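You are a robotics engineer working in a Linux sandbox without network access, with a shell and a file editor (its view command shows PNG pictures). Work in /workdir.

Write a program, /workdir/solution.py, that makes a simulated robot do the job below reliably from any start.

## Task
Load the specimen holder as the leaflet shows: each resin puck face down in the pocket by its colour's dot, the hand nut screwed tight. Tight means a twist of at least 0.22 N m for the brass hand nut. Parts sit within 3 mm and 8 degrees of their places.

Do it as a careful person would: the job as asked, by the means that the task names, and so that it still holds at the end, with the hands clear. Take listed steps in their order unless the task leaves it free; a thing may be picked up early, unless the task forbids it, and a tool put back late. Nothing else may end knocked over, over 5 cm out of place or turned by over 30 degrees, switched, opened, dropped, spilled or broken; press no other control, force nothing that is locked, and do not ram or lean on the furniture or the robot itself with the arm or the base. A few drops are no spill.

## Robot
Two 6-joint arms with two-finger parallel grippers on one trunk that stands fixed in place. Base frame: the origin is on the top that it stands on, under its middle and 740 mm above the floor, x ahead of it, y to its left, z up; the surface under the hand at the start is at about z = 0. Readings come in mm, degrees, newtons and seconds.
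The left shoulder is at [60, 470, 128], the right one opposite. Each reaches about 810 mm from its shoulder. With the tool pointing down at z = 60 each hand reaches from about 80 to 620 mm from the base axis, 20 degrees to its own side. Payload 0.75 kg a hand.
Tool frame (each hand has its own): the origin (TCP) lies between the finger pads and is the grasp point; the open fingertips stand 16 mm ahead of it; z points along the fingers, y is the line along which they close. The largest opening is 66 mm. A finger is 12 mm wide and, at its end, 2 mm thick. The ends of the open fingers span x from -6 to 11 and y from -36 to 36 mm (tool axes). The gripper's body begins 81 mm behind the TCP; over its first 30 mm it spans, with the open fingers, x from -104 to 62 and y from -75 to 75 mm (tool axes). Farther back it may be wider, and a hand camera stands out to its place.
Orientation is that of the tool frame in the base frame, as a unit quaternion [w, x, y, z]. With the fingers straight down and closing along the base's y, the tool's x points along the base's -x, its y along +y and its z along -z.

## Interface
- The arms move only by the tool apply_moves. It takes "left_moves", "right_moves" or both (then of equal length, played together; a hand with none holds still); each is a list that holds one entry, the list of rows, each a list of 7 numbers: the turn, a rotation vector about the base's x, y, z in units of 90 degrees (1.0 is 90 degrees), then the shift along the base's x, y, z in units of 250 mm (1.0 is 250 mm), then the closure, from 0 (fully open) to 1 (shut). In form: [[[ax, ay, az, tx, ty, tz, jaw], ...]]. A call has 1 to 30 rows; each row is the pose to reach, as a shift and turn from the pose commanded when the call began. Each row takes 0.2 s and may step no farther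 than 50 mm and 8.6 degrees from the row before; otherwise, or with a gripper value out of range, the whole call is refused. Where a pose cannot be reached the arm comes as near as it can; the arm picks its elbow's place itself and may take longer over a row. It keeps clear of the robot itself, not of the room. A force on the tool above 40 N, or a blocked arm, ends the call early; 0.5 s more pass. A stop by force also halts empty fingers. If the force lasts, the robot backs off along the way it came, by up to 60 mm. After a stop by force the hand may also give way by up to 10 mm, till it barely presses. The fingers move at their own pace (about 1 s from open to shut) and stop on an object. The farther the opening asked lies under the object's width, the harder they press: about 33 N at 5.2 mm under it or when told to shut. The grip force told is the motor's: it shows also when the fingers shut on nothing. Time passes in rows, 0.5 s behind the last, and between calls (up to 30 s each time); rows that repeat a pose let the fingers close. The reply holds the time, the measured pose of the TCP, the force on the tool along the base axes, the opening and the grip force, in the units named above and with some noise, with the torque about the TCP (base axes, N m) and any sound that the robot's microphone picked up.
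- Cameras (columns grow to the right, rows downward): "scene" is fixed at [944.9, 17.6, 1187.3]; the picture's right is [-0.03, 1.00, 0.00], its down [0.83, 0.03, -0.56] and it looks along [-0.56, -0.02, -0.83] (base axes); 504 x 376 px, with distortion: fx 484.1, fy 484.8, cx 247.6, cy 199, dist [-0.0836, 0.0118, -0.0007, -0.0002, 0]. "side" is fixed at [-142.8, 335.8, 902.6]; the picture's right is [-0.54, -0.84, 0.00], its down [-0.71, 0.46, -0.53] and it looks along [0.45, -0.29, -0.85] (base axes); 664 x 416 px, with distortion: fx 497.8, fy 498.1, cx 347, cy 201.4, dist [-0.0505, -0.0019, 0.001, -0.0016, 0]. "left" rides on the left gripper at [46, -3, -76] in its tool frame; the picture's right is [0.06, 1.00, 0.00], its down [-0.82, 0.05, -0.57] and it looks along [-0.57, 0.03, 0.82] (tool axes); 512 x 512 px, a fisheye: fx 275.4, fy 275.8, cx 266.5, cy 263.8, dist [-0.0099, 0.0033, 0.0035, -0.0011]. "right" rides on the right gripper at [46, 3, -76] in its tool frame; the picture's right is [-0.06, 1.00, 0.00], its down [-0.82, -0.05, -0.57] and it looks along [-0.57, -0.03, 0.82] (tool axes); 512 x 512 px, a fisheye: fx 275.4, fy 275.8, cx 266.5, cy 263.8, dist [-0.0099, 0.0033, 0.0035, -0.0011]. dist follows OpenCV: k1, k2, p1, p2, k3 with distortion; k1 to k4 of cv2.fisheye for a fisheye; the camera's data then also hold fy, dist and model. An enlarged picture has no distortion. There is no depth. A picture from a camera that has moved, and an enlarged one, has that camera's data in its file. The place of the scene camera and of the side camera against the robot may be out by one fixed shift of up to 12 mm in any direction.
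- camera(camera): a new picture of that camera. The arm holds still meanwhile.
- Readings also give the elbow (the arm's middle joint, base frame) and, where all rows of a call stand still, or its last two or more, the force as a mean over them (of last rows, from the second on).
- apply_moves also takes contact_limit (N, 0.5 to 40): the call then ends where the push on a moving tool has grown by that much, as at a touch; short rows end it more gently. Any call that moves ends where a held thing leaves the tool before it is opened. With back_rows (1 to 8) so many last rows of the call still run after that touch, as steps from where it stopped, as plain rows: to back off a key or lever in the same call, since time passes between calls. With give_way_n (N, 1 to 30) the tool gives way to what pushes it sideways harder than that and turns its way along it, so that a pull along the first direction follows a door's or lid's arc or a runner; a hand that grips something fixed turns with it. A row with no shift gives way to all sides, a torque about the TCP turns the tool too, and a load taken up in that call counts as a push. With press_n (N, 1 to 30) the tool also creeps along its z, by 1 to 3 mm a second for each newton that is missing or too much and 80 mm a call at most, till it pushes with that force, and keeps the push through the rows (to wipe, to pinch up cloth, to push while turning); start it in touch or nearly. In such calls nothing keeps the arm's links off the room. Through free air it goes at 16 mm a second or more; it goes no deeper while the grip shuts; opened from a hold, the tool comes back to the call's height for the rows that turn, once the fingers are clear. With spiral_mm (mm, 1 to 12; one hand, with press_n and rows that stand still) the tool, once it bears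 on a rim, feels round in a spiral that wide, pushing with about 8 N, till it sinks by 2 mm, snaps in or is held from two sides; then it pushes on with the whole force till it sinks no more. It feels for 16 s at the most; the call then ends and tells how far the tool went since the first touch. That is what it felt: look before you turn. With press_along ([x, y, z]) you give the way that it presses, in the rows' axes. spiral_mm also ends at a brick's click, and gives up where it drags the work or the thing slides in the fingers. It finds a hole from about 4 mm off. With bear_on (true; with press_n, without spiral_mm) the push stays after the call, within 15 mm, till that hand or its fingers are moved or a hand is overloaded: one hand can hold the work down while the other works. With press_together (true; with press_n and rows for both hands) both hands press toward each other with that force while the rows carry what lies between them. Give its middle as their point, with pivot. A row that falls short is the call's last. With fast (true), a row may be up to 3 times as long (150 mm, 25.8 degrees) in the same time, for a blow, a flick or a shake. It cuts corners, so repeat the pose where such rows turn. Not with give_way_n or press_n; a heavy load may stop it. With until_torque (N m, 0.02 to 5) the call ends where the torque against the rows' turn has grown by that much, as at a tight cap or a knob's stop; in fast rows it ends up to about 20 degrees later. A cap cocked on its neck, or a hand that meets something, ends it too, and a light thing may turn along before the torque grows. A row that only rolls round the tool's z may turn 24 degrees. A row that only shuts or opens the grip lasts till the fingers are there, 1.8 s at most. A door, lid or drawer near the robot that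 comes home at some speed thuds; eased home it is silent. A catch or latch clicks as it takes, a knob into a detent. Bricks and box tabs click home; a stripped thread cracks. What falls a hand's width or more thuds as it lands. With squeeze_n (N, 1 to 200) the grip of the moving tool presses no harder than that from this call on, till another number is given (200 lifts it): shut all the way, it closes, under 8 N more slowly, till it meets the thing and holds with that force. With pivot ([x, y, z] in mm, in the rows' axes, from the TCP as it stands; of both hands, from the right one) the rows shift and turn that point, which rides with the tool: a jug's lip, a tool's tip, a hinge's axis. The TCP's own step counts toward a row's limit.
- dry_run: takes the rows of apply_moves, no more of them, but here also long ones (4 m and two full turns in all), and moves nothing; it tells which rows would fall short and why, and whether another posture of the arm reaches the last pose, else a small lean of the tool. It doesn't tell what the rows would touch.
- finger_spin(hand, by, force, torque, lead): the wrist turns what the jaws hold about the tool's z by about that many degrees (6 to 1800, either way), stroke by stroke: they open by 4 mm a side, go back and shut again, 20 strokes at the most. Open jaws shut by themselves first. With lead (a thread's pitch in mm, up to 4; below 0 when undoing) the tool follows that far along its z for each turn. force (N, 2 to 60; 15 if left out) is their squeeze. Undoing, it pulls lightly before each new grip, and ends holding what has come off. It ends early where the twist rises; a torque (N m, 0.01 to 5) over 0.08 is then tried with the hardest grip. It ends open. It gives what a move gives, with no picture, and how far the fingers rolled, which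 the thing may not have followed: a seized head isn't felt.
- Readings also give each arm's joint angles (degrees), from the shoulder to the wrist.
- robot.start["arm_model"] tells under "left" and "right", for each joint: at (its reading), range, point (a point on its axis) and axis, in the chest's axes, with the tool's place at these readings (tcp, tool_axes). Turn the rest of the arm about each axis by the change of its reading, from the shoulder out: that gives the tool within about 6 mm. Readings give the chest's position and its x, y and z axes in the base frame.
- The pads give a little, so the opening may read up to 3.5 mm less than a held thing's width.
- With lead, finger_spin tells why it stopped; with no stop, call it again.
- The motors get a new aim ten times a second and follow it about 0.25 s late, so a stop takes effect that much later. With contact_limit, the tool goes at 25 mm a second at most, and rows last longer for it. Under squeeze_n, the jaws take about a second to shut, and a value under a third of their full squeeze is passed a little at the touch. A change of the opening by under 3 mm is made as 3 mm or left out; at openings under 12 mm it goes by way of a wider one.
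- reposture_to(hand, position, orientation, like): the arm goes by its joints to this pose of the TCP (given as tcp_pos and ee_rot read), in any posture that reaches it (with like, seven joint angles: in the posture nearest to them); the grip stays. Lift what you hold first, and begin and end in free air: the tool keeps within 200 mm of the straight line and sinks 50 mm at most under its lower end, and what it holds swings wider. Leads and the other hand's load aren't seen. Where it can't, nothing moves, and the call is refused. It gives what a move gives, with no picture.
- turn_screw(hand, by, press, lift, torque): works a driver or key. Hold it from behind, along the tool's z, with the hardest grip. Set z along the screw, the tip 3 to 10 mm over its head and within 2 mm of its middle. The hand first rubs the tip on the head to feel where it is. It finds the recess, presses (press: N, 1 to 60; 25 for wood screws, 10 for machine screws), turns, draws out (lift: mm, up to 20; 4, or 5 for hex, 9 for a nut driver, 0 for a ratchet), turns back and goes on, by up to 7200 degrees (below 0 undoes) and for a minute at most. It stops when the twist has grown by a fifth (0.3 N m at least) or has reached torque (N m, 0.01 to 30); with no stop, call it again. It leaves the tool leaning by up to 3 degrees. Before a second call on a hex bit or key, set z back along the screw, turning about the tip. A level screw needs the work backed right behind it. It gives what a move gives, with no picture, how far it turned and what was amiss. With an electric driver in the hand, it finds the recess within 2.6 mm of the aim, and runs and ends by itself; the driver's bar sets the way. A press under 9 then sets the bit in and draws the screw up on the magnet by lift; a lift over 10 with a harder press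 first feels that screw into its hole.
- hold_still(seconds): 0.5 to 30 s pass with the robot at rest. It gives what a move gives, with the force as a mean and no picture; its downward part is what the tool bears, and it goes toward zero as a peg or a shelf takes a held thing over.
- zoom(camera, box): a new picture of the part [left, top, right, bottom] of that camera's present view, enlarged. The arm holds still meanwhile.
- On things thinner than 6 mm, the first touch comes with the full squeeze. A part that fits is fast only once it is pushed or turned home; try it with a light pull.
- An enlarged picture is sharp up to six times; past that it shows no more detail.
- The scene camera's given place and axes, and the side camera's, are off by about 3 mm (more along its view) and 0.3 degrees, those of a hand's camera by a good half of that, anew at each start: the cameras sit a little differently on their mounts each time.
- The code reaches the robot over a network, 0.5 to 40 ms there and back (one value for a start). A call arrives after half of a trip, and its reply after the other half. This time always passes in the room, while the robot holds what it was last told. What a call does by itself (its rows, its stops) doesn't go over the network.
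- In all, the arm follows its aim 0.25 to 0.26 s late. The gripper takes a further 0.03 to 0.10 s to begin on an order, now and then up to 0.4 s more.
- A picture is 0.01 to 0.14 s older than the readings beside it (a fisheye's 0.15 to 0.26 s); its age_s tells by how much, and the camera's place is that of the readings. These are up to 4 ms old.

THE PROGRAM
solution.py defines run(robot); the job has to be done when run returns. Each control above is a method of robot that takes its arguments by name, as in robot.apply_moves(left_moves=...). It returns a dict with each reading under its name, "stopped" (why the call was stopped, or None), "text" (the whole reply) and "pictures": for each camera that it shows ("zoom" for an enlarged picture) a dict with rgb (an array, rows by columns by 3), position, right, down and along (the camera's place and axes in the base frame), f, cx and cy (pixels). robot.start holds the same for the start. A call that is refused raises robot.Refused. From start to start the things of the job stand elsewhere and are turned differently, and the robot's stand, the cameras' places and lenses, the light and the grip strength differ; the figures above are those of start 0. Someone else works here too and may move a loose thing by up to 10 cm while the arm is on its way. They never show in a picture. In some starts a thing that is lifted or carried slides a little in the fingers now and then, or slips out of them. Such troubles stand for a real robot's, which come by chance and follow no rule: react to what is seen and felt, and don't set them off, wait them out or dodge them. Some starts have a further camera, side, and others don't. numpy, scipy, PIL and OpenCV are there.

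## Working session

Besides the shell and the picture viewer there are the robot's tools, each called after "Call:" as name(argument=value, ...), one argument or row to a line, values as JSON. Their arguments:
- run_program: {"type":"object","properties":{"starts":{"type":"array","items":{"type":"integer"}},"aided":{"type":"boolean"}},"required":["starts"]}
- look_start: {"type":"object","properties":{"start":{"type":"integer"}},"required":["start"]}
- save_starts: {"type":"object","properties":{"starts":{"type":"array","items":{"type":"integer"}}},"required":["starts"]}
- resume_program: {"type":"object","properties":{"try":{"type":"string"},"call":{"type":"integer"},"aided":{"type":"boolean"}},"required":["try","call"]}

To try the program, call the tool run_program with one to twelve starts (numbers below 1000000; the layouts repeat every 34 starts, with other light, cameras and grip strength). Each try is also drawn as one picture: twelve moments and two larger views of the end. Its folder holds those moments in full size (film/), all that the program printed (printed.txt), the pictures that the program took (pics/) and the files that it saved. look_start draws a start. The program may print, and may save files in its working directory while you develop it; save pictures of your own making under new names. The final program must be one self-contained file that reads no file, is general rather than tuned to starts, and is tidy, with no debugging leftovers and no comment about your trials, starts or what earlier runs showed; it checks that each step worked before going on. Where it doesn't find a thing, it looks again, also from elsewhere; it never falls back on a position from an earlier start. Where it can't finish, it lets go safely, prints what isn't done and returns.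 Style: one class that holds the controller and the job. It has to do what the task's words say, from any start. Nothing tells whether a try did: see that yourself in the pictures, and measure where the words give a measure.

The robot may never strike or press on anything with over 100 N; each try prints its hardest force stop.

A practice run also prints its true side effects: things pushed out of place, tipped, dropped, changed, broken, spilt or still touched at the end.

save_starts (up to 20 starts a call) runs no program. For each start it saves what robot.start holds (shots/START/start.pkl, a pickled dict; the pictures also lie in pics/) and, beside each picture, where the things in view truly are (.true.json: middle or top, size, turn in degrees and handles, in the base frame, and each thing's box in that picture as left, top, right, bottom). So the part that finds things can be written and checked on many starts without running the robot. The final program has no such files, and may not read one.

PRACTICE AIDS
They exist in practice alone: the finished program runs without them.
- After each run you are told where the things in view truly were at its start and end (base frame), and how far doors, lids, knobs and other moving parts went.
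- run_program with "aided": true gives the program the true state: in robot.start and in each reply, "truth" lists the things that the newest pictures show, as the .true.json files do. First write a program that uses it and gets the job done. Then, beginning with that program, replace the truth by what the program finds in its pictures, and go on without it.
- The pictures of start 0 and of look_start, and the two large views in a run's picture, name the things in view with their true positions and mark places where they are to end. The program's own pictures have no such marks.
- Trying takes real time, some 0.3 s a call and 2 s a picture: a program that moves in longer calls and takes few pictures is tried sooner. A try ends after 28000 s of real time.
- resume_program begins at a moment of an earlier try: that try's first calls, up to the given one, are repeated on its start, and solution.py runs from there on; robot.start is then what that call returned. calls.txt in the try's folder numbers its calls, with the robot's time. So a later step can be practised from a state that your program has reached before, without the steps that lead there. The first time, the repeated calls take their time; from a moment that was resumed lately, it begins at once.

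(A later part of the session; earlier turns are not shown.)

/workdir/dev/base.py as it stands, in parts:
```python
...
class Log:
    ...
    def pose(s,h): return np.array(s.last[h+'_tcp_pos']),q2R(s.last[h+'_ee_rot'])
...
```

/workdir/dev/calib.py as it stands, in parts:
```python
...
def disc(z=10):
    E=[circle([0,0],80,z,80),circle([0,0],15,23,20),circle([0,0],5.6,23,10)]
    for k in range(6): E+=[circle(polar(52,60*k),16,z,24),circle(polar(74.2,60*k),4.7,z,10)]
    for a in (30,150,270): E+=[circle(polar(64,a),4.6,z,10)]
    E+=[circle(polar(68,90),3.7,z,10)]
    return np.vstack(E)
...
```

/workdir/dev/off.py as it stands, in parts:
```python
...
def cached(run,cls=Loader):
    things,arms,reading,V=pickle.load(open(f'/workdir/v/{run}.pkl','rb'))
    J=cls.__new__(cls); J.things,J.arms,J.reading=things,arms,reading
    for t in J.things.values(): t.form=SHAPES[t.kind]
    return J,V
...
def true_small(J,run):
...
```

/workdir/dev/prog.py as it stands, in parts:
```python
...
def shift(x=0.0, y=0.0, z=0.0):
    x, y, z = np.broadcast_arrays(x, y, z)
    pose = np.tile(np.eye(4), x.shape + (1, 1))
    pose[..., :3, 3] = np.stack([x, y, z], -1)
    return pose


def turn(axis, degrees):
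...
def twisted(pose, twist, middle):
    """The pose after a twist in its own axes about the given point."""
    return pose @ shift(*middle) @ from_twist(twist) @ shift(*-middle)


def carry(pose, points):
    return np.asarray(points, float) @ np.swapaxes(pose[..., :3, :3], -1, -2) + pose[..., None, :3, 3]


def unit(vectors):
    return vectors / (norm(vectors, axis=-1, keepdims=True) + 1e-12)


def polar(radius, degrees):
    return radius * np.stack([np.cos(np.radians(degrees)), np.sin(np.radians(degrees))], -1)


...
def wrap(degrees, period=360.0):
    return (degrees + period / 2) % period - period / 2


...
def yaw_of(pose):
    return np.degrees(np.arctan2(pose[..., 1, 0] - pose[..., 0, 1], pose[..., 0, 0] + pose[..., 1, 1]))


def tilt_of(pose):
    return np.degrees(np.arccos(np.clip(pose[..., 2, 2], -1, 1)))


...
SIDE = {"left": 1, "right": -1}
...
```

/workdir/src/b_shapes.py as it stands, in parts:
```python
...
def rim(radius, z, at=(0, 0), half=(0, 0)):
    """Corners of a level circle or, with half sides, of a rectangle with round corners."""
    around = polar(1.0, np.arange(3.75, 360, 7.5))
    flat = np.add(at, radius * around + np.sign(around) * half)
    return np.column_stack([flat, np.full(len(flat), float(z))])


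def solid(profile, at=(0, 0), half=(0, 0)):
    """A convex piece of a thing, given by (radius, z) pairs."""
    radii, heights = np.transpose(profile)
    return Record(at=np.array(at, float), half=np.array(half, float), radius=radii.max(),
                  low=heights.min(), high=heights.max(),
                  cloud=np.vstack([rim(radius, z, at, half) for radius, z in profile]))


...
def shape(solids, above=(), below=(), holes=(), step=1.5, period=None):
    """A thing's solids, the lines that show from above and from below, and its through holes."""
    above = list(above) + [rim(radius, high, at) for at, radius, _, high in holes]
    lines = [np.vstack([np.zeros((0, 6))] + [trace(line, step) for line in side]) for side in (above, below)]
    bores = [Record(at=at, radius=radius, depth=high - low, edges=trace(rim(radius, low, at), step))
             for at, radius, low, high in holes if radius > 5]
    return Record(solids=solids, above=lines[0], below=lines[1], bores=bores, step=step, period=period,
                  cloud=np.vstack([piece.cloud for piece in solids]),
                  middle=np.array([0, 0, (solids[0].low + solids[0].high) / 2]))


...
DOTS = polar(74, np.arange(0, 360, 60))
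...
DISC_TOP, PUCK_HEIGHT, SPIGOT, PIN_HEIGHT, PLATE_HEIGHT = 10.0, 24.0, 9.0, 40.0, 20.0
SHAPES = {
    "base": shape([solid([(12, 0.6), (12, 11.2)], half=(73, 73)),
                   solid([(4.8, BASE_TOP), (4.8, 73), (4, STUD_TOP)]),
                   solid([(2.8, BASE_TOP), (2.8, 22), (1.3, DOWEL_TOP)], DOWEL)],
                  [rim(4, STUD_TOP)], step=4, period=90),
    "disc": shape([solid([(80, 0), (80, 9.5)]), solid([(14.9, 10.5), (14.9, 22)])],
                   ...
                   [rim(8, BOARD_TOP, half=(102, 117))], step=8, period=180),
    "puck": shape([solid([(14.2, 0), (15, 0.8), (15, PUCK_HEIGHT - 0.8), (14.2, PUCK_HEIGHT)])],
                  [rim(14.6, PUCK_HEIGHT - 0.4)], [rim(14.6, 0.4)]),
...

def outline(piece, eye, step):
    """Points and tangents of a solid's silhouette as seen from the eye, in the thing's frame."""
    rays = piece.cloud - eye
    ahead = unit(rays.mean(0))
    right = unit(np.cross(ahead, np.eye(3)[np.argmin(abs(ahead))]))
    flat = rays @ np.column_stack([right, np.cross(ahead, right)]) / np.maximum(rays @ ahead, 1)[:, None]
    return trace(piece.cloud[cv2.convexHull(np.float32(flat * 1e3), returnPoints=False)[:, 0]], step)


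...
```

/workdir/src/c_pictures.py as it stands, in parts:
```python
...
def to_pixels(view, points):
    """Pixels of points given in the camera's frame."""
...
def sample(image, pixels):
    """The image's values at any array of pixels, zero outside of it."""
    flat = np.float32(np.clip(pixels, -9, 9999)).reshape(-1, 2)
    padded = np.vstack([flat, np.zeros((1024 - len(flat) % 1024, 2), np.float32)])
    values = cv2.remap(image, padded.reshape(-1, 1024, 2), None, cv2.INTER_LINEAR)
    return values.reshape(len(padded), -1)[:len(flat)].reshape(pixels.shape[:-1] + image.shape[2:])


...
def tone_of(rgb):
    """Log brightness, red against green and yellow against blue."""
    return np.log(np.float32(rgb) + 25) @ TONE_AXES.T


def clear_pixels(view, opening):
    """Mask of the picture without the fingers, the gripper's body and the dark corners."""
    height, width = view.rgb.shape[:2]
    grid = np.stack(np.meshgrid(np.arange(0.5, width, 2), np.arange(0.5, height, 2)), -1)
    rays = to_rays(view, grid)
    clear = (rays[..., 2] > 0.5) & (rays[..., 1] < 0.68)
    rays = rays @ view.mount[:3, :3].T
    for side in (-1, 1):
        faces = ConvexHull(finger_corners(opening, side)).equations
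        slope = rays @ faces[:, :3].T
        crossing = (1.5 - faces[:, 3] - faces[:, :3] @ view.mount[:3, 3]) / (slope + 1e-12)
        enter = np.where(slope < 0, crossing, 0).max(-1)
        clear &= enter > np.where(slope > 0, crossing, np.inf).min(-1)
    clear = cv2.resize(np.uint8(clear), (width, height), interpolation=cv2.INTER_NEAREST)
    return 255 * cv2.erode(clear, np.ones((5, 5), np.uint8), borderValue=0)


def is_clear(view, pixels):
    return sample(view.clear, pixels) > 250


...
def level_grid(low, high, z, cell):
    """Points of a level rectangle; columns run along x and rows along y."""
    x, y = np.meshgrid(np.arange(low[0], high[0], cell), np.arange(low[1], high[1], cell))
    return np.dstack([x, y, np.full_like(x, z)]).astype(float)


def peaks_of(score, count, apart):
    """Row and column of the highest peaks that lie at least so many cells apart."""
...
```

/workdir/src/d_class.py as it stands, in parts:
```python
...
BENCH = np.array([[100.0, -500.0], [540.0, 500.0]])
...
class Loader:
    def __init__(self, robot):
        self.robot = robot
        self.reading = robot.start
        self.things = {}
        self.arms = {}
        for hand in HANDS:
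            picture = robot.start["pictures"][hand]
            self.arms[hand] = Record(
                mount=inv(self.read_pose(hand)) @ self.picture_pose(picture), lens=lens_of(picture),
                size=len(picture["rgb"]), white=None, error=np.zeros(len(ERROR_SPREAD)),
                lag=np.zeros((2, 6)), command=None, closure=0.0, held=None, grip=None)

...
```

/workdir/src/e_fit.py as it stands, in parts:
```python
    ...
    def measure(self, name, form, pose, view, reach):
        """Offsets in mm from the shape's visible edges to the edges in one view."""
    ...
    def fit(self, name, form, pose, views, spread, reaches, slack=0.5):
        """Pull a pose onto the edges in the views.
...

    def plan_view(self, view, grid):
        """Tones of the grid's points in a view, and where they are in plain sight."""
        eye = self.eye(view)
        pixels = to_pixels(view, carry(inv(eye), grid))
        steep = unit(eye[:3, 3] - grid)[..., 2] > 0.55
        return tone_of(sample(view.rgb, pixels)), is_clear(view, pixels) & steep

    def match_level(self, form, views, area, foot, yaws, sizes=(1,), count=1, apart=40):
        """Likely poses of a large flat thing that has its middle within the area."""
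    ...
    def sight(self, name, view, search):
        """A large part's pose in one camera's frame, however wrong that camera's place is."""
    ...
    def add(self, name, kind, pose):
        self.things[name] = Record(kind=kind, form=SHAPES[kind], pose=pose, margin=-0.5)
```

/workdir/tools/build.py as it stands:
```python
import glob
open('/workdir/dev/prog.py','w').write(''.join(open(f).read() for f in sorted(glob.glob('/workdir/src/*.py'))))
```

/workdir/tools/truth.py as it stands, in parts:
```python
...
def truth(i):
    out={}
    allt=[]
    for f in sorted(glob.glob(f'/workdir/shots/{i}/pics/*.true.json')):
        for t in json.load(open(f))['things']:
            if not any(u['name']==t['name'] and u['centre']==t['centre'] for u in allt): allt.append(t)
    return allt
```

View /workdir/v/a.png

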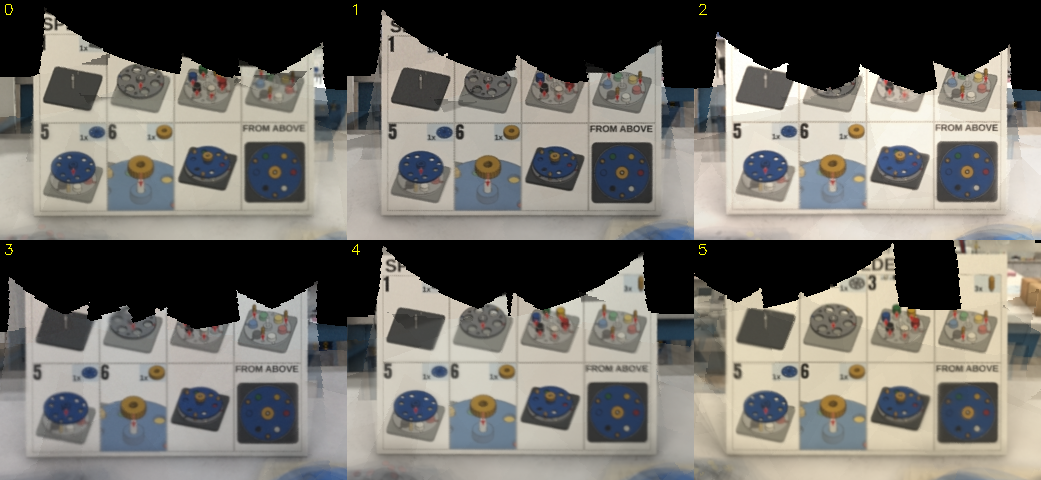

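```bash
cd /workdir; python3 - <<'E'
import re
p='src/b_shapes.py'; s=open(p).read()
s=s.replace('''    "puck": shape(''','''    "leaflet": shape([solid([(1, -25), (1, 0)], (152, 0), (152, 220))]),
    "puck": shape(''')
open(p,'w').write(s)
p='src/c_pictures.py'; s=open(p).read()
s=s.replace('''def clear_pixels(''','''# Each colour's hue in the plane of the two colour tones, and how strong it is at the least.
HUES = {"red": (28, 0.25), "yellow": (79, 0.35), "green": (173, 0.12), "blue": (-120, 0.22), "brass": (74, 0.27)}
COLOURS = ("red", "yellow", "green", "blue", "black", "white")


def ramp(value, low, high):
    return np.clip((value - low) / (high - low), 0, 1)


def likeness(tone, colour):
    """How well tones, taken against the table's, suit a colour: from 0 to 1."""
    if colour in HUES:
        hue, least = HUES[colour]
        along, across = tone[..., 1:] @ polar(1, hue), tone[..., 1:] @ polar(1, hue + 90)
        return ramp(along, least, 1.6 * least) * np.exp(-0.5 * (across / (0.05 + 0.12 * abs(along))) ** 2)
    grey = np.exp(-0.5 * (norm(tone[..., 1:], axis=-1) / 0.1) ** 2)
    return grey * (ramp(tone[..., 0], -0.55, -1.0) if colour == "black" else ramp(tone[..., 0], -0.3, 0.25))


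def clear_pixels(''')
open(p,'w').write(s)
p='src/d_class.py'; s=open(p).read()
s=s.replace('white=None','white=np.zeros(3, np.float32)')
open(p,'w').write(s)
p='src/e_fit.py'; s=open(p).read()
s=s.replace('''    def plan_view(self, view, grid):
        """Tones of the grid's points in a view, and where they are in plain sight."""
        eye = self.eye(view)
        pixels = to_pixels(view, carry(inv(eye), grid))
        steep = unit(eye[:3, 3] - grid)[..., 2] > 0.55
        return tone_of(sample(view.rgb, pixels)), is_clear(view, pixels) & steep
''','''    def plan_view(self, view, grid, steep=0.55):
        """Tones of the grid's points in a view, and which of them it shows steeply from above."""
        eye = self.eye(view)
        pixels = to_pixels(view, carry(inv(eye), grid))
        shown = is_clear(view, pixels) & (unit(eye[:3, 3] - grid)[..., 2] > steep)
        return tone_of(sample(view.rgb, pixels)) - self.arms[view.hand].white, shown
''')
open(p,'w').write(s)
E
cat > src/e_gind.py <<'E'

    # -------------------------------------------------------------- finding things

    def resolve_turn(self, name, views):
        """Of the turns in which a large part looks nearly alike, take the one that fits best."""
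        thing = self.things[name]

        def agreement(pose):
            seen = [self.measure(name, thing.form, pose, view, 1.5) for view in self.facing(views, pose[:3, 3])]
            return sum((e.trust * (abs(e.offsets) < 1.8 * e.noise) - 0.5).sum() for e in seen if e)

        thing.pose = max(thing.pose @ turn("z", np.arange(0, 360, thing.form.period)), key=agreement)

    def facing(self, views, point):
        """The views that show a point from above."""
        return [view for view in views if self.plan_view(view, point[None], 0.45)[1][0]]

    def set_white(self, views):
        """Take the table's tone as each camera's white."""
        grid = level_grid(*BENCH, 0, 12)
        for hand, arm in self.arms.items():
            plans = [self.plan_view(view, grid) for view in views if view.hand == hand]
            tones = np.vstack([tone[shown] for tone, shown in plans])
            arm.white = arm.white + np.median(tones[tones[:, 0] >= np.median(tones[:, 0])], axis=0)

    def mean_over(self, views, points, value, steep=0.55, doubt=0.5):
        """A function of the points' tones, averaged over the views that show them."""
        total = count = 0
        for view in views:
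            tone, shown = self.plan_view(view, points, steep)
            total, count = total + value(tone) * shown, count + shown
        return np.float32(total / (count + doubt))

    def find_boards(self, views):
        form = SHAPES["board"]
        for hand, side in SIDE.items():
            area = np.sort([[220, 100 * side], [440, 380 * side]], axis=0)
            own = [view for view in views if view.hand == hand]
            guess, = self.match_level(form, own, area, 0, np.arange(0, 180, 4))
            found = self.fit(None, form, guess, own, [5, 5, 0.01, 0.01, 0.01, 3], (5, 3, 2, 1.5))
            self.add(hand + " board", "board", found.pose)

    def find_leaflet(self, views):
        """The leaflet stands where its print comes out sharpest when all views are laid on it."""
        cell, best = 4, (0, None)
        grid = level_grid((15, -440), (135, 440), 0, cell)
        window = ramp(abs(np.arange(-220, 221, cell)), 220, 180)
        for x in range(450, 551, 10):
            for yaw in (-4, 0, 4):
                plane = shift(x) @ turn("z", yaw) @ turn("y", -60)
                mosaic = self.mean_over(views, carry(plane, grid), lambda tone: tone[..., 0], -1, 0.01)
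                sharp = np.convolve((np.diff(mosaic, axis=1) ** 2).sum(1), window, "same")
                if sharp.max() > best[0]:
                    best = sharp.max(), plane @ shift(y=grid[np.argmax(sharp), 0, 1])
        self.add("leaflet", "leaflet", best[1])

    def read_dots(self, views):
        """Each colour's pocket, by the dots on the disc."""
        dots = carry(self.things["disc"].pose, np.column_stack([DOTS, np.full(len(DOTS), DISC_TOP)]))
        patches = dots[:, None] + rim(1.5, 0)[::8]
        suits = [self.mean_over(views, patches, lambda tone: likeness(tone, colour)).mean(1) for colour in COLOURS]
        return dict(zip(COLOURS, linear_sum_assignment(np.array(suits), maximize=True)[1]))

    def seeds(self, name, kind, colour, views, area):
        """Places in the area where the views agree on a blob of the colour, likeliest first."""
        cell, levels = 3, (6, 16, 26, 36)
        grid = np.array([level_grid(area[0] - 30, area[1] + 30, z, cell) for z in levels])
        blobs = self.mean_over(views, grid, lambda tone: likeness(tone, colour)).transpose(1, 2, 0)
        size = SHAPES[kind].solids[0].radius / cell
        blobs = cv2.GaussianBlur(blobs, (0, 0), 0.45 * size) - cv2.GaussianBlur(blobs, (0, 0), 0.8 * size + 2)
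        blobs = blobs.transpose(2, 0, 1)
        blobs[((grid[..., :2] < area[0]) | (grid[..., :2] > area[1])).any(-1)] = 0
        likely = blobs > 0.03
        blobs[likely] *= self.room(grid[likely], [name]) > 3
        best, level = blobs.max(0), blobs.argmax(0)
        return [grid[level[at]][at] for at in peaks_of(best, 6, 14 / cell) if best[at] > max(0.03, 0.4 * best.max())]

    def room(self, points, but):
        """How far the points are from all known things but the named ones; below zero is inside."""
        flat = points.reshape(-1, 3)
        room = np.full(len(flat), 50.0)
        for name, thing in self.things.items():
            if name not in but:
                near = norm(flat - thing.pose[:3, 3], axis=1) < thing.form.reach + 50
                room[near] = np.minimum(room[near], distance(thing.form.solids, carry(inv(thing.pose), flat[near])))
        return room.reshape(points.shape[:-1])

    def postures(self, kind, colour, seed, views):
        """For each slant of a small part near the seed, the pose that best fills its colour's blob."""
        form, cell, half = SHAPES[kind], 2.0, 20
        cube = np.stack(np.meshgrid(*[np.arange(-half, half + 1)] * 3, indexing="ij"), -1)
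        filled = self.mean_over(views, seed + cell * cube, lambda tone: likeness(tone, colour), 0.45).ravel()
        strides = np.array([(2 * half + 1) ** 2, 2 * half + 1, 1])
        moves = cube[half - 4:half + 5, half - 4:half + 5, half - 5:half + 6].reshape(-1, 3)
        body = form.solids[0]
        heights = np.linspace(body.low + 2, body.high - 2, 3)
        inside = np.vstack([rim(body.radius - 2, z)[::4] for z in heights])
        outside = np.vstack([rim(body.radius + 3, z)[::4] for z in heights]
                            + [rim(0.6 * body.radius, z)[::4] for z in (body.low - 5, body.high + 5)])
        poses = []
        for slant in SLANTS[kind]:
            turns = turn("z", np.arange(0, 360, 15 if slant % 180 else 360)) @ turn("y", slant) @ shift(*-form.middle)
            cells = [(np.rint(carry(turns, points) / cell).astype(int) + half) @ strides for points in (inside, outside)]
            score = np.subtract(*[filled[index[..., None] + moves @ strides].mean(1) for index in cells])
            score[carry(turns, form.cloud)[..., 2].min(1)[:, None] + seed[2] + cell * moves[:, 2] < -2] = -1
            which, move = np.unravel_index(np.argmax(score), score.shape)
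            poses.append(shift(*seed + cell * moves[move]) @ turns[which])
        return poses

    def examine(self, name, kind, colour, seed, views):
        """The best fit of a small part near the seed."""
        form, views = SHAPES[kind], self.facing(views, seed)
        if len(views) < 2:
            return Record(quality=0.0)
        guesses = self.postures(kind, colour, seed, views)
        guesses += [twisted(pose, np.array([0, 0, 0, 180, 0, 0]), form.middle) for pose in guesses if kind != "puck"]
        fits = [self.fit(name, form, guess, views, [4, 4, 4, 20, 20, 0.01], (4, 3, 2), 0.4) for guess in guesses]
        fits = sorted(fits, key=lambda fit: -fit.quality)[:3]
        fits = [self.fit(name, form, fit.pose, views, [2, 2, 2, 8, 8, 0.01], (2, 1.5, 1), 0.6) for fit in fits]
        return max(fits, key=lambda fit: fit.quality)
E
python3 - <<'E'
p='/workdir/src/b_shapes.py'; s=open(p).read()
s=s.replace('''    return Record(solids=solids, above=lines[0], below=lines[1], bores=bores, step=step, period=period,
                  cloud=np.vstack([piece.cloud for piece in solids]),
                  middle=np.array([0, 0, (solids[0].low + solids[0].high) / 2]))
''','''    cloud = np.vstack([piece.cloud for piece in solids])
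    return Record(solids=solids, above=lines[0], below=lines[1], bores=bores, step=step, period=period,
                  cloud=cloud, reach=norm(cloud, axis=1).max(),
                  middle=np.array([0, 0, (solids[0].low + solids[0].high) / 2]))
''')
s=s.replace('''def outline(''','''SLANTS = {"puck": (0, 35, 60, 90), "pin": (0, 30, 60, 90), "nut": (0, 30, 60, 90)}


def distance(solids, points):
    """Signed distance of points, given in a thing's frame, from its solids."""
    least = np.inf
    for piece in solids:
        aside = norm(np.maximum(abs(points[..., :2] - piece.at) - piece.half, 0), axis=-1) - piece.radius
        along = np.maximum(piece.low - points[..., 2], points[..., 2] - piece.high)
        least = np.minimum(least, np.hypot(np.maximum(aside, 0), np.maximum(along, 0))
                           + np.minimum(np.maximum(aside, along), 0))
    return least


def outline(''').replace('}\n\n\nSLANTS','}\nSLANTS')
open(p,'w').write(s)
E
cat > dev/t10.py <<'E'
from off import *
ims=[]
for run in sys.argv[2:]:
    J,V=cached(run); t0=time.time()
    for a in J.arms.values(): a.white=np.zeros(3,np.float32)
    J.set_white(V); J.find_boards(V); t1=time.time(); J.find_leaflet(V); t2=time.time(); dots=J.read_dots(V)
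    T={t['name']:t for t in truth(int(run[9:]))}
    print(run,'t %.1f %.1f'%(t1-t0,t2-t1),[int(v) for v in dots.values()],'leaf',J.things['leaflet'].pose[:2,3]-T['specimen holder leaflet']['centre'][:2]+[102,0],'boards',*[np.r_[J.things[h+' board'].pose[:2,3]-T[k+' specimen holder board']['centre'][:2],wrap(yaw_of(J.things[h+' board'].pose)-T[k+' specimen holder board']['yaw'],180)] for h,k in(('left','grey'),('right','beige'))])
    TS=true_small(J,run)
    for name in list(COLOURS)+['nut','pin1','pin2','pin3']:
        kind='puck' if name in COLOURS else name[:3]; colour=name if kind=='puck' else 'brass'; t0=time.time()
        S=J.seeds(name,kind,colour,V,BENCH); t1=time.time(); F=[J.examine(name,kind,colour,s,V) for s in S]
        b=max(F,key=lambda f:f.quality); J.add(name,kind,b.pose); c=carry(b.pose,[[0,0,{'puck':12,'pin':20,'nut':8}[kind]]])[0]
        k,tc,tt=min([t for t in TS if t[0]==name.rstrip('123')],key=lambda t:norm(t[1]-c))
        print('  %-6s'%name,c-tc,'tilt %.0f/%d'%(tilt_of(b.pose),tt),'q',np.array([f.quality for f in F]),'t %.1f %.1f'%(t1-t0,time.time()-t1))
    pickle.dump((J.things,J.arms,J.reading,V),open(f'/workdir/v/{run}_all.pkl','wb'))
E
python3 dev/t10.py a 010_start{1,29} 2>&1 | tail -30
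```

```text
010_start1 t 1.5 0.5 [0, 1, 2, 3, 4, 5] leaf [ 2. -4.] boards [-0.72  0.58 -0.37] [-3.99  0.57 -0.81]
  red    [-2.66  0.52 -0.94] tilt 2/0 q [0.9  0.93 0.9  0.9  0.92 0.9 ] t 0.5 1.8
  yellow [ 1.36  0.67 -0.63] tilt 1/0 q [0.92 0.58 0.9  0.56 0.91 0.9 ] t 0.5 2.2
  green  [ 2.29  1.08 -0.39] tilt 2/0 q [0.9  0.91 0.72 0.9  0.83 0.47] t 0.5 1.6
  blue   [-0.78  0.48 -0.85] tilt 92/90 q [0.57 0.51 0.81 0.45 0.54 0.49] t 0.5 3.0
  black  [ 1.85  0.62 -0.57] tilt 1/0 q [0.85 0.52 0.64 0.85 0.85 0.27] t 0.6 1.8
  white  [-2.33  0.56  0.08] tilt 2/0 q [0.87 0.87 0.4  0.87 0.2  0.28] t 0.6 2.2
  nut    [-2.08 -0.74 -2.04] tilt 58/57 q [0.73 0.74 0.47 0.45 0.49 0.39] t 0.4 2.3
  pin1   [ 2.5   0.33 -0.45] tilt 1/0 q [0.87 0.95 0.92 0.44 0.44 0.84] t 0.5 3.1
  pin2   [ 2.24  0.58 -0.51] tilt 0/0 q [0.87 0.92 0.44 0.44 0.84 0.37] t 0.5 3.3
  pin3   [ 2.55  0.42 -1.06] tilt 1/0 q [0.87 0.44 0.44 0.84 0.37 0.38] t 0.5 3.3
010_start29 t 1.4 0.5 [0, 1, 2, 3, 4, 5] leaf [ 3. -9.] boards [-1.91 -2.8  -0.44] [-4.55 -1.88 -0.73]
  red    [-1.74  0.5  -0.37] tilt 2/0 q [0.93 0.93 0.93 0.93 0.91 0.92] t 0.5 1.8
  yellow [ 0.83 -0.56 -0.05] tilt 2/0 q [0.9  0.9  0.57 0.57 0.9  0.9 ] t 0.5 2.3
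  green  [ 2.7   0.4  -0.38] tilt 89/90 q [0.81 0.81 0.48 0.8  0.8  0.81] t 0.6 1.8
  blue   [-1.76  0.3  -0.09] tilt 2/0 q [0.91 0.9  0.91 0.91 0.93 0.  ] t 0.6 2.4
  black  [ 1.66 -0.49 -0.01] tilt 2/0 q [0.57 0.92 0.44 0.92 0.92 0.56] t 0.5 2.0
  white  [-4.07  1.06 -2.93] tilt 85/90 q [0.64 0.45 0.27 0.26 0.27 0.22] t 0.7 2.4
  nut    [-2.59  0.95 -1.22] tilt 1/0 q [0.84 0.85 0.85 0.86 0.57 0.25] t 0.5 3.8
  pin1   [ 2.58  0.18 -0.22] tilt 0/0 q [0.87 0.92 0.75 0.48 0.86 0.49] t 0.5 3.0
  pin2   [ 3.31 -1.72 -0.63] tilt 4/4 q [0.87 0.75 0.48 0.86 0.49 0.44] t 0.4 3.1
  pin3   [ 3.04 -1.77 -0.35] tilt 4/4 q [0.89 0.75 0.48 0.86 0.88 0.49] t 0.4 3.3
```

```bash
cd /workdir; python3 - <<'E'
p='/workdir/src/e_gind.py'; s=open(p).read()
s=s.replace('''        best, level = blobs.max(0), blobs.argmax(0)
''','''        best, level = blobs.max(0), blobs.argmax(0)
        best *= best == cv2.dilate(best, np.ones((5, 5), np.uint8))
''')
open(p,'w').write(s)
E
(python3 dev/t10.py a 010_start{1,4,5,6,9,10} > v/o1.txt 2>&1 &  python3 dev/t10.py a 010_start{11,19,22,29,31} > v/o2.txt 2>&1; wait); cat v/o1.txt v/o2.txt | cut -c1-120
```

```text
010_start1 t 1.6 0.6 [0, 1, 2, 3, 4, 5] leaf [ 2. -4.] boards [-0.72  0.58 -0.37] [-3.99  0.57 -0.81]
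  red    [-2.67  0.58 -0.72] tilt 2/0 q [0.9] t 0.5 0.4
  yellow [ 1.36  0.67 -0.63] tilt 1/0 q [0.92 0.58 0.24 0.24] t 0.5 1.5
  green  [ 2.09  1.32 -0.73] tilt 2/0 q [0.9] t 0.5 0.3
  blue   [-0.78  0.14 -1.29] tilt 10/90 q [0.57 0.45 0.52 0.21] t 0.5 1.5
  black  [ 1.85  0.62 -0.57] tilt 1/0 q [0.85 0.52 0.64 0.27 0.45 0.36] t 0.6 1.6
  white  [-2.33  0.56  0.08] tilt 2/0 q [0.87 0.4  0.2  0.28 0.17 0.14] t 0.6 2.5
  nut    [-2.11 -0.86 -2.25] tilt 58/57 q [0.73 0.24 0.22] t 0.5 1.8
  pin1   [ 2.5   0.33 -0.45] tilt 1/0 q [0.87 0.95 0.92 0.44 0.44 0.82] t 0.5 3.3
  pin2   [ 2.24  0.58 -0.51] tilt 0/0 q [0.87 0.92 0.44 0.44 0.82 0.37] t 0.5 3.2
  pin3   [ 2.54  0.34 -3.21] tilt 1/0 q [0.87 0.44 0.44 0.82 0.37 0.98] t 0.5 3.6
010_start4 t 1.4 0.5 [0, 1, 2, 3, 4, 5] leaf [ 2. -6.] boards [-2.44  0.22 -0.59] [-5.62 -0.22 -0.31]
  red    [-2.31  0.9  -0.36] tilt 1/0 q [0.91] t 0.5 0.4
  yellow [ 0.38  1.32 -0.26] tilt 2/0 q [0.95 0.57 0.27] t 0.5 1.0
  green  [ 2.7   2.67 -3.32] tilt 91/90 q [0.9] t 0.5 0.3
  blue   [-1.09  0.84 -0.55] tilt 0/0 q [0.92 0.   0.3  0.21 0.35 0.18] t 0.5 2.2
  black  [ 1.74  1.45 -0.32] tilt 1/0 q [0.51 0.89 0.67 0.26 0.22 0.4 ] t 0.6 1.6
  white  [-2.35  0.29 -0.84] tilt 1/0 q [0.9  0.38 0.25 0.23 0.25 0.24] t 0.6 1.9
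  nut    [-3.4   0.03  0.15] tilt 1/0 q [0.91 0.32 0.32 0.33] t 0.4 2.3
  pin1   [ 3.53  0.72 -1.34] tilt 0/0 q [0.92 0.89 0.89 0.32] t 0.5 2.7
  pin2   [ 3.54  0.72 -1.29] tilt 0/0 q [0.89 0.89 0.93 0.93 0.32] t 0.5 3.3
  pin3   [ 3.54  0.72 -1.29] tilt 0/0 q [0.89 0.89 0.93 0.93 0.32] t 0.5 3.6
010_start5 t 1.4 0.5 [0, 1, 2, 3, 4, 5] leaf [-2. -8.] boards [-4.64 -0.82 -0.04] [-5.41 -0.6  -0.37]
  red    [-1.06  0.93 -0.68] tilt 2/0 q [0.87] t 0.5 0.4
  yellow [ 0.73 -0.04  0.75] tilt 2/0 q [0.89 0.6  0.4  0.29] t 0.5 1.2
  green  [ 1.56 -0.24  0.58] tilt 2/0 q [0.88] t 0.5 0.3
  blue   [ 0.11  0.56 -0.06] tilt 11/90 q [0.57 0.   0.18 0.22 0.   0.18] t 0.6 2.1
  black  [ 0.94 -0.23  0.41] tilt 2/0 q [0.86 0.48 0.63 0.41 0.22 0.47] t 0.6 2.0
  white  [-2.16  0.56  0.03] tilt 1/0 q [0.88 0.23 0.24 0.36 0.26 0.27] t 0.6 3.0
  nut    [-2.84  0.01  0.48] tilt 0/0 q [0.9  0.39 0.32 0.25 0.31 0.38] t 0.5 4.0
  pin1   [ 0.81 -0.37 -0.24] tilt 1/0 q [0.88 0.85 0.77 0.77 0.73 0.47] t 0.5 3.3
  pin2   [ 0.96 -0.27  0.24] tilt 179/0 q [0.85 0.79 0.79 0.9  0.73 0.47] t 0.5 3.3
  pin3   [ 0.83 -0.5   0.22] tilt 179/0 q [0.85 0.79 0.79 0.87 0.73 0.47] t 0.5 3.8
010_start6 t 1.4 0.6 [0, 1, 2, 3, 4, 5] leaf [5. 3.] boards [-2.81  3.94  1.33] [5.07 4.02 0.21]
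  red    [ 2.38 -0.63 -0.44] tilt 2/0 q [0.8] t 0.6 0.3
  yellow [-2.75 -2.12  0.12] tilt 2/0 q [0.86 0.45 0.36 0.22] t 0.5 1.4
  green  [-8.21 -3.06  1.61] tilt 2/0 q [0.87] t 0.5 0.3
  blue   [ 2.01 -0.43 -0.23] tilt 1/0 q [0.85 0.   0.21 0.28 0.  ] t 0.6 1.4
  black  [-4.06 -2.8   0.31] tilt 1/0 q [0.74 0.46 0.5  0.41 0.   0.  ] t 0.6 1.5
  white  [ 2.14 -1.52 -0.46] tilt 2/0 q [0.86 0.33 0.21 0.27] t 0.6 1.4
  nut    [ 2.79  0.03 -0.14] tilt 51/53 q [0.72 0.33 0.24 0.34 0.27 0.4 ] t 0.5 4.5
  pin1   [-6.36  0.92  0.8 ] tilt 2/0 q [0.69 0.76 0.62 0.63 0.5  0.74] t 0.5 3.7
  pin2   [-6.35  1.    0.82] tilt 2/0 q [0.69 0.62 0.63 0.5  0.82 0.74] t 0.6 3.6
  pin3   [ -43.14 -682.92  -20.31] tilt 49/0 q [0.69 0.62 0.63 0.5  0.74 0.39] t 0.5 3.8
010_start9 t 1.4 0.5 [0, 1, 2, 3, 4, 5] leaf [5. 3.] boards [-2.62  1.05  0.04] [-0.73  1.91 -0.17]
  red    [ 0.51 -0.91 -0.42] tilt 3/0 q [0.83] t 0.5 0.3
  yellow [-1.05 -0.05  0.18] tilt 2/0 q [0.92 0.5  0.25 0.3 ] t 0.5 1.3
  green  [-0.57  0.13  1.07] tilt 2/0 q [0.91] t 0.5 0.3
  blue   [-0.41 -0.66 -1.04] tilt 1/0 q [0.88 0.   0.51 0.4  0.17 0.27] t 0.5 2.0
  black  [-1.06 -0.05  0.11] tilt 2/0 q [0.9  0.41 0.42 0.33 0.49 0.  ] t 0.6 1.7
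  white  [ 0.76 -0.73 -1.09] tilt 2/0 q [0.88 0.33 0.28] t 0.6 1.2
  nut    [ 2.18 -0.81 -0.54] tilt 86/90 q [0.72 0.27 0.35 0.26] t 0.5 2.5
  pin1   [-0.3   0.28 -0.43] tilt 1/0 q [0.94 0.78 0.89 0.47 0.55 0.36] t 0.5 3.7
  pin2   [-0.55  0.5  -0.61] tilt 1/0 q [0.8  0.89 0.47 0.55 0.36 0.66] t 0.5 3.4
  pin3   [   2.95 -723.63  -28.1 ] tilt 164/0 q [0.8  0.47 0.55 0.36 0.66 0.8 ] t 0.6 3.0
010_start10 t 1.3 0.5 [0, 1, 2, 3, 4, 5] leaf [ 0.49 -7.67] boards [-0.55  2.5   0.47] [5.12 1.63 1.44]
  red    [ 2.04 -1.94 -1.15] tilt 2/0 q [0.81] t 0.5 0.3
  yellow [-2.75 -0.8  -0.96] tilt 1/0 q [0.92 0.57 0.4  0.22 0.24 0.38] t 0.5 2.0
  green  [-3.62 -0.69 -0.75] tilt 2/0 q [0.88] t 0.5 0.3
  blue   [ 1.07 -3.43  0.68] tilt 57/90 q [0.49 0.   0.21 0.17 0.15 0.  ] t 0.6 1.8
  black  [-3.14 -0.48 -0.51] tilt 1/0 q [0.82 0.61 0.54 0.   0.   0.23] t 0.6 1.1
  white  [ 4.48 -2.36 -0.54] tilt 3/0 q [0.17 0.89 0.   0.34 0.27 0.44] t 0.6 2.2
  nut    [ 4.49  0.56 -0.51] tilt 1/0 q [0.86 0.36 0.22 0.2  0.35 0.24] t 0.5 3.8
  pin1   [-2.69  1.4  -1.32] tilt 1/0 q [0.85 0.8  0.75 0.4  0.75] t 0.5 3.0
  pin2   [-2.61  1.47 -1.37] tilt 1/0 q [0.8  0.86 0.75 0.37 0.4  0.75] t 0.5 3.9
  pin3   [-2.61  1.47 -1.37] tilt 0/0 q [0.8  0.86 0.75 0.37 0.4  0.75] t 0.5 4.0
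010_start11 t 1.5 0.5 [0, 1, 2, 3, 4, 5] leaf [-3. -5.] boards [ 0.54 -5.16 -0.28] [-3.55 -4.88 -0.27]
  red    [-2.78  1.09  0.05] tilt 2/0 q [0.9] t 0.6 0.3
  yellow [1.9  1.2  1.28] tilt 88/90 q [0.65 0.42 0.26 0.27] t 0.5 1.3
  green  [1.47 0.46 1.54] tilt 1/0 q [0.89] t 0.5 0.3
  blue   [-2.14  1.17  0.41] tilt 2/0 q [0.92 0.51 0.48 0.   0.   0.23] t 0.5 1.5
  black  [1.35 0.05 1.32] tilt 2/0 q [0.41 0.78 0.82 0.   0.   0.37] t 0.6 1.6
  white  [-3.85  0.9   0.3 ] tilt 2/0 q [0.9  0.15 0.2  0.17 0.34 0.25] t 0.7 2.6
  nut    [-4.59 -1.07  0.2 ] tilt 86/90 q [0.75 0.33 0.43 0.24 0.4  0.27] t 0.6 4.5
  pin1   [ 1.93 -0.78  0.92] tilt 2/0 q [0.88 0.72 0.74 0.34 0.65 0.48] t 0.6 3.2
  pin2   [ 2.06 -0.88  1.78] tilt 178/0 q [0.72 0.74 0.34 0.65 0.48 0.91] t 0.5 3.5
  pin3   [ 2.01 -0.88  1.91] tilt 178/0 q [0.72 0.74 0.34 0.65 0.48 0.86] t 0.5 3.6
010_start19 t 1.5 0.6 [0, 1, 2, 3, 4, 5] leaf [4. 0.] boards [3.27 0.06 0.46] [3.42 1.24 0.15]
  red    [-0.74  0.58 -0.31] tilt 2/0 q [0.91] t 0.5 0.3
  yellow [ 0.57 -0.82 -0.05] tilt 2/0 q [0.89 0.44 0.34] t 0.5 1.0
  green  [-1.07 -1.28 -0.46] tilt 1/0 q [0.88] t 0.5 0.3
  blue   [-0.38  0.21 -0.57] tilt 2/0 q [0.91 0.19 0.28] t 0.5 1.2
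  black  [-0.07 -1.02 -0.33] tilt 1/0 q [0.83 0.52 0.51 0.   0.37 0.51] t 0.6 1.5
  white  [265.51 529.2  -16.82] tilt 54/0 q [0.39 0.23 0.65 0.26 0.15 0.27] t 0.5 2.4
  nut    [-0.5   0.02 -0.85] tilt 53/55 q [0.77 0.27 0.23 0.22 0.34 0.26] t 0.5 4.4
  pin1   [ 0.86 -0.55 -1.32] tilt 1/0 q [0.6  0.85 0.85 0.49 0.76 0.56] t 0.5 3.2
  pin2   [ 0.15 -0.05 -0.39] tilt 2/0 q [0.6  0.85 0.49 0.76 0.56 0.29] t 0.5 3.5
  pin3   [ 0.89 -0.52 -0.38] tilt 179/0 q [0.6  0.49 0.76 0.56 0.29 0.91] t 0.5 3.4
010_start22 t 1.5 0.6 [0, 1, 2, 3, 4, 5] leaf [ 2. -2.] boards [ 1.43 -0.07  0.4 ] [ 4.29 -0.25 -0.43]
  red    [ 0.5  -0.33 -0.14] tilt 3/0 q [0.87] t 0.5 0.4
  yellow [ 0.4   0.17 -0.05] tilt 89/90 q [0.77 0.52 0.28] t 0.5 1.2
  green  [-2.26 -0.42  1.52] tilt 2/0 q [0.89] t 0.5 0.3
  blue   [ 0.21 -0.18 -0.55] tilt 2/0 q [0.85 0.   0.17 0.29 0.16] t 0.5 1.5
  black  [-1.48 -0.5   0.38] tilt 2/0 q [0.89 0.31 0.5  0.   0.42 0.38] t 0.6 1.7
  white  [ 0.44 -0.48  1.04] tilt 2/0 q [0.86 0.14 0.13 0.23] t 0.7 2.2
  nut    [ 0.64 -4.3   0.27] tilt 88/90 q [0.7  0.3  0.28 0.34 0.35 0.24] t 0.5 4.0
  pin1   [-1.86  0.69 -0.14] tilt 1/0 q [0.9  0.9  0.95 0.56 0.38 0.33] t 0.4 2.7
  pin2   [-0.6   1.69 -0.62] tilt 2/0 q [0.9  0.9  0.56 0.38 0.33 0.4 ] t 0.5 3.3
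  pin3   [-0.61  1.7  -0.54] tilt 2/0 q [0.9  0.52 0.56 0.38 0.9  0.33] t 0.5 3.3
010_start29 t 1.3 0.5 [0, 1, 2, 3, 4, 5] leaf [ 3. -9.] boards [-1.91 -2.8  -0.44] [-4.55 -1.88 -0.73]
  red    [-1.72  0.51 -0.35] tilt 2/0 q [0.93] t 0.4 0.3
  yellow [ 0.83 -0.56 -0.05] tilt 2/0 q [0.9  0.57 0.24] t 0.5 1.1
  green  [ 2.7   0.39 -0.38] tilt 89/90 q [0.81] t 0.5 0.4
  blue   [-1.8   0.23 -0.07] tilt 2/0 q [0.91 0.   0.41 0.25] t 0.5 1.6
  black  [ 1.66 -0.49 -0.01] tilt 2/0 q [0.57 0.92 0.44 0.   0.22 0.41] t 0.6 1.6
  white  [-4.07  1.06 -2.93] tilt 85/90 q [0.64 0.27 0.26 0.27 0.22 0.25] t 0.6 2.7
  nut    [-2.75  0.91 -0.94] tilt 1/0 q [0.84 0.25 0.42 0.38 0.22 0.31] t 0.5 4.4
  pin1   [ 2.58  0.18 -0.22] tilt 0/0 q [0.87 0.92 0.75 0.48 0.86 0.48] t 0.5 3.4
  pin2   [ 3.31 -1.72 -0.63] tilt 4/4 q [0.87 0.75 0.48 0.86 0.48] t 0.5 2.8
  pin3   [ 3.04 -1.77 -0.35] tilt 4/4 q [0.89 0.75 0.48 0.86 0.88 0.48] t 0.5 4.0
010_start31 t 1.3 0.4 [0, 1, 2, 3, 4, 5] leaf [2. 6.] boards [-2.32  1.69  1.21] [6.   1.17 0.52]
  red    [ 3.71 -1.63 -0.75] tilt 2/0 q [0.91] t 0.5 0.3
  yellow [-2.09 -1.74  0.24] tilt 2/0 q [0.89 0.39 0.31] t 0.5 1.2
  green  [-4.3  -3.35 -0.04] tilt 3/0 q [0.85] t 0.5 0.3
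  blue   [ 2.27 -1.54 -0.66] tilt 8/90 q [0.57 0.   0.3 ] t 0.5 1.0
  black  [-3.42 -1.77  0.51] tilt 3/0 q [0.85 0.6  0.43 0.   0.43 0.  ] t 0.6 1.3
  white  [ 4.37 -1.43 -0.3 ] tilt 1/0 q [0.86] t 0.6 0.4
  nut    [6.05 0.49 0.76] tilt 87/90 q [0.69 0.25 0.21 0.18] t 0.5 2.5
  pin1   [-5.11  1.91 -0.27] tilt 2/0 q [0.84 0.83 0.81 0.61 0.51 0.32] t 0.6 3.6
  pin2   [-4.88 -0.85 -0.23] tilt 1/0 q [0.83 0.81 0.61 0.51 0.32 0.72] t 0.5 3.7
  pin3   [-5.46  1.08 -0.09] tilt 2/0 q [0.81 0.61 0.51 0.32 0.72 0.71] t 0.6 3.5
```

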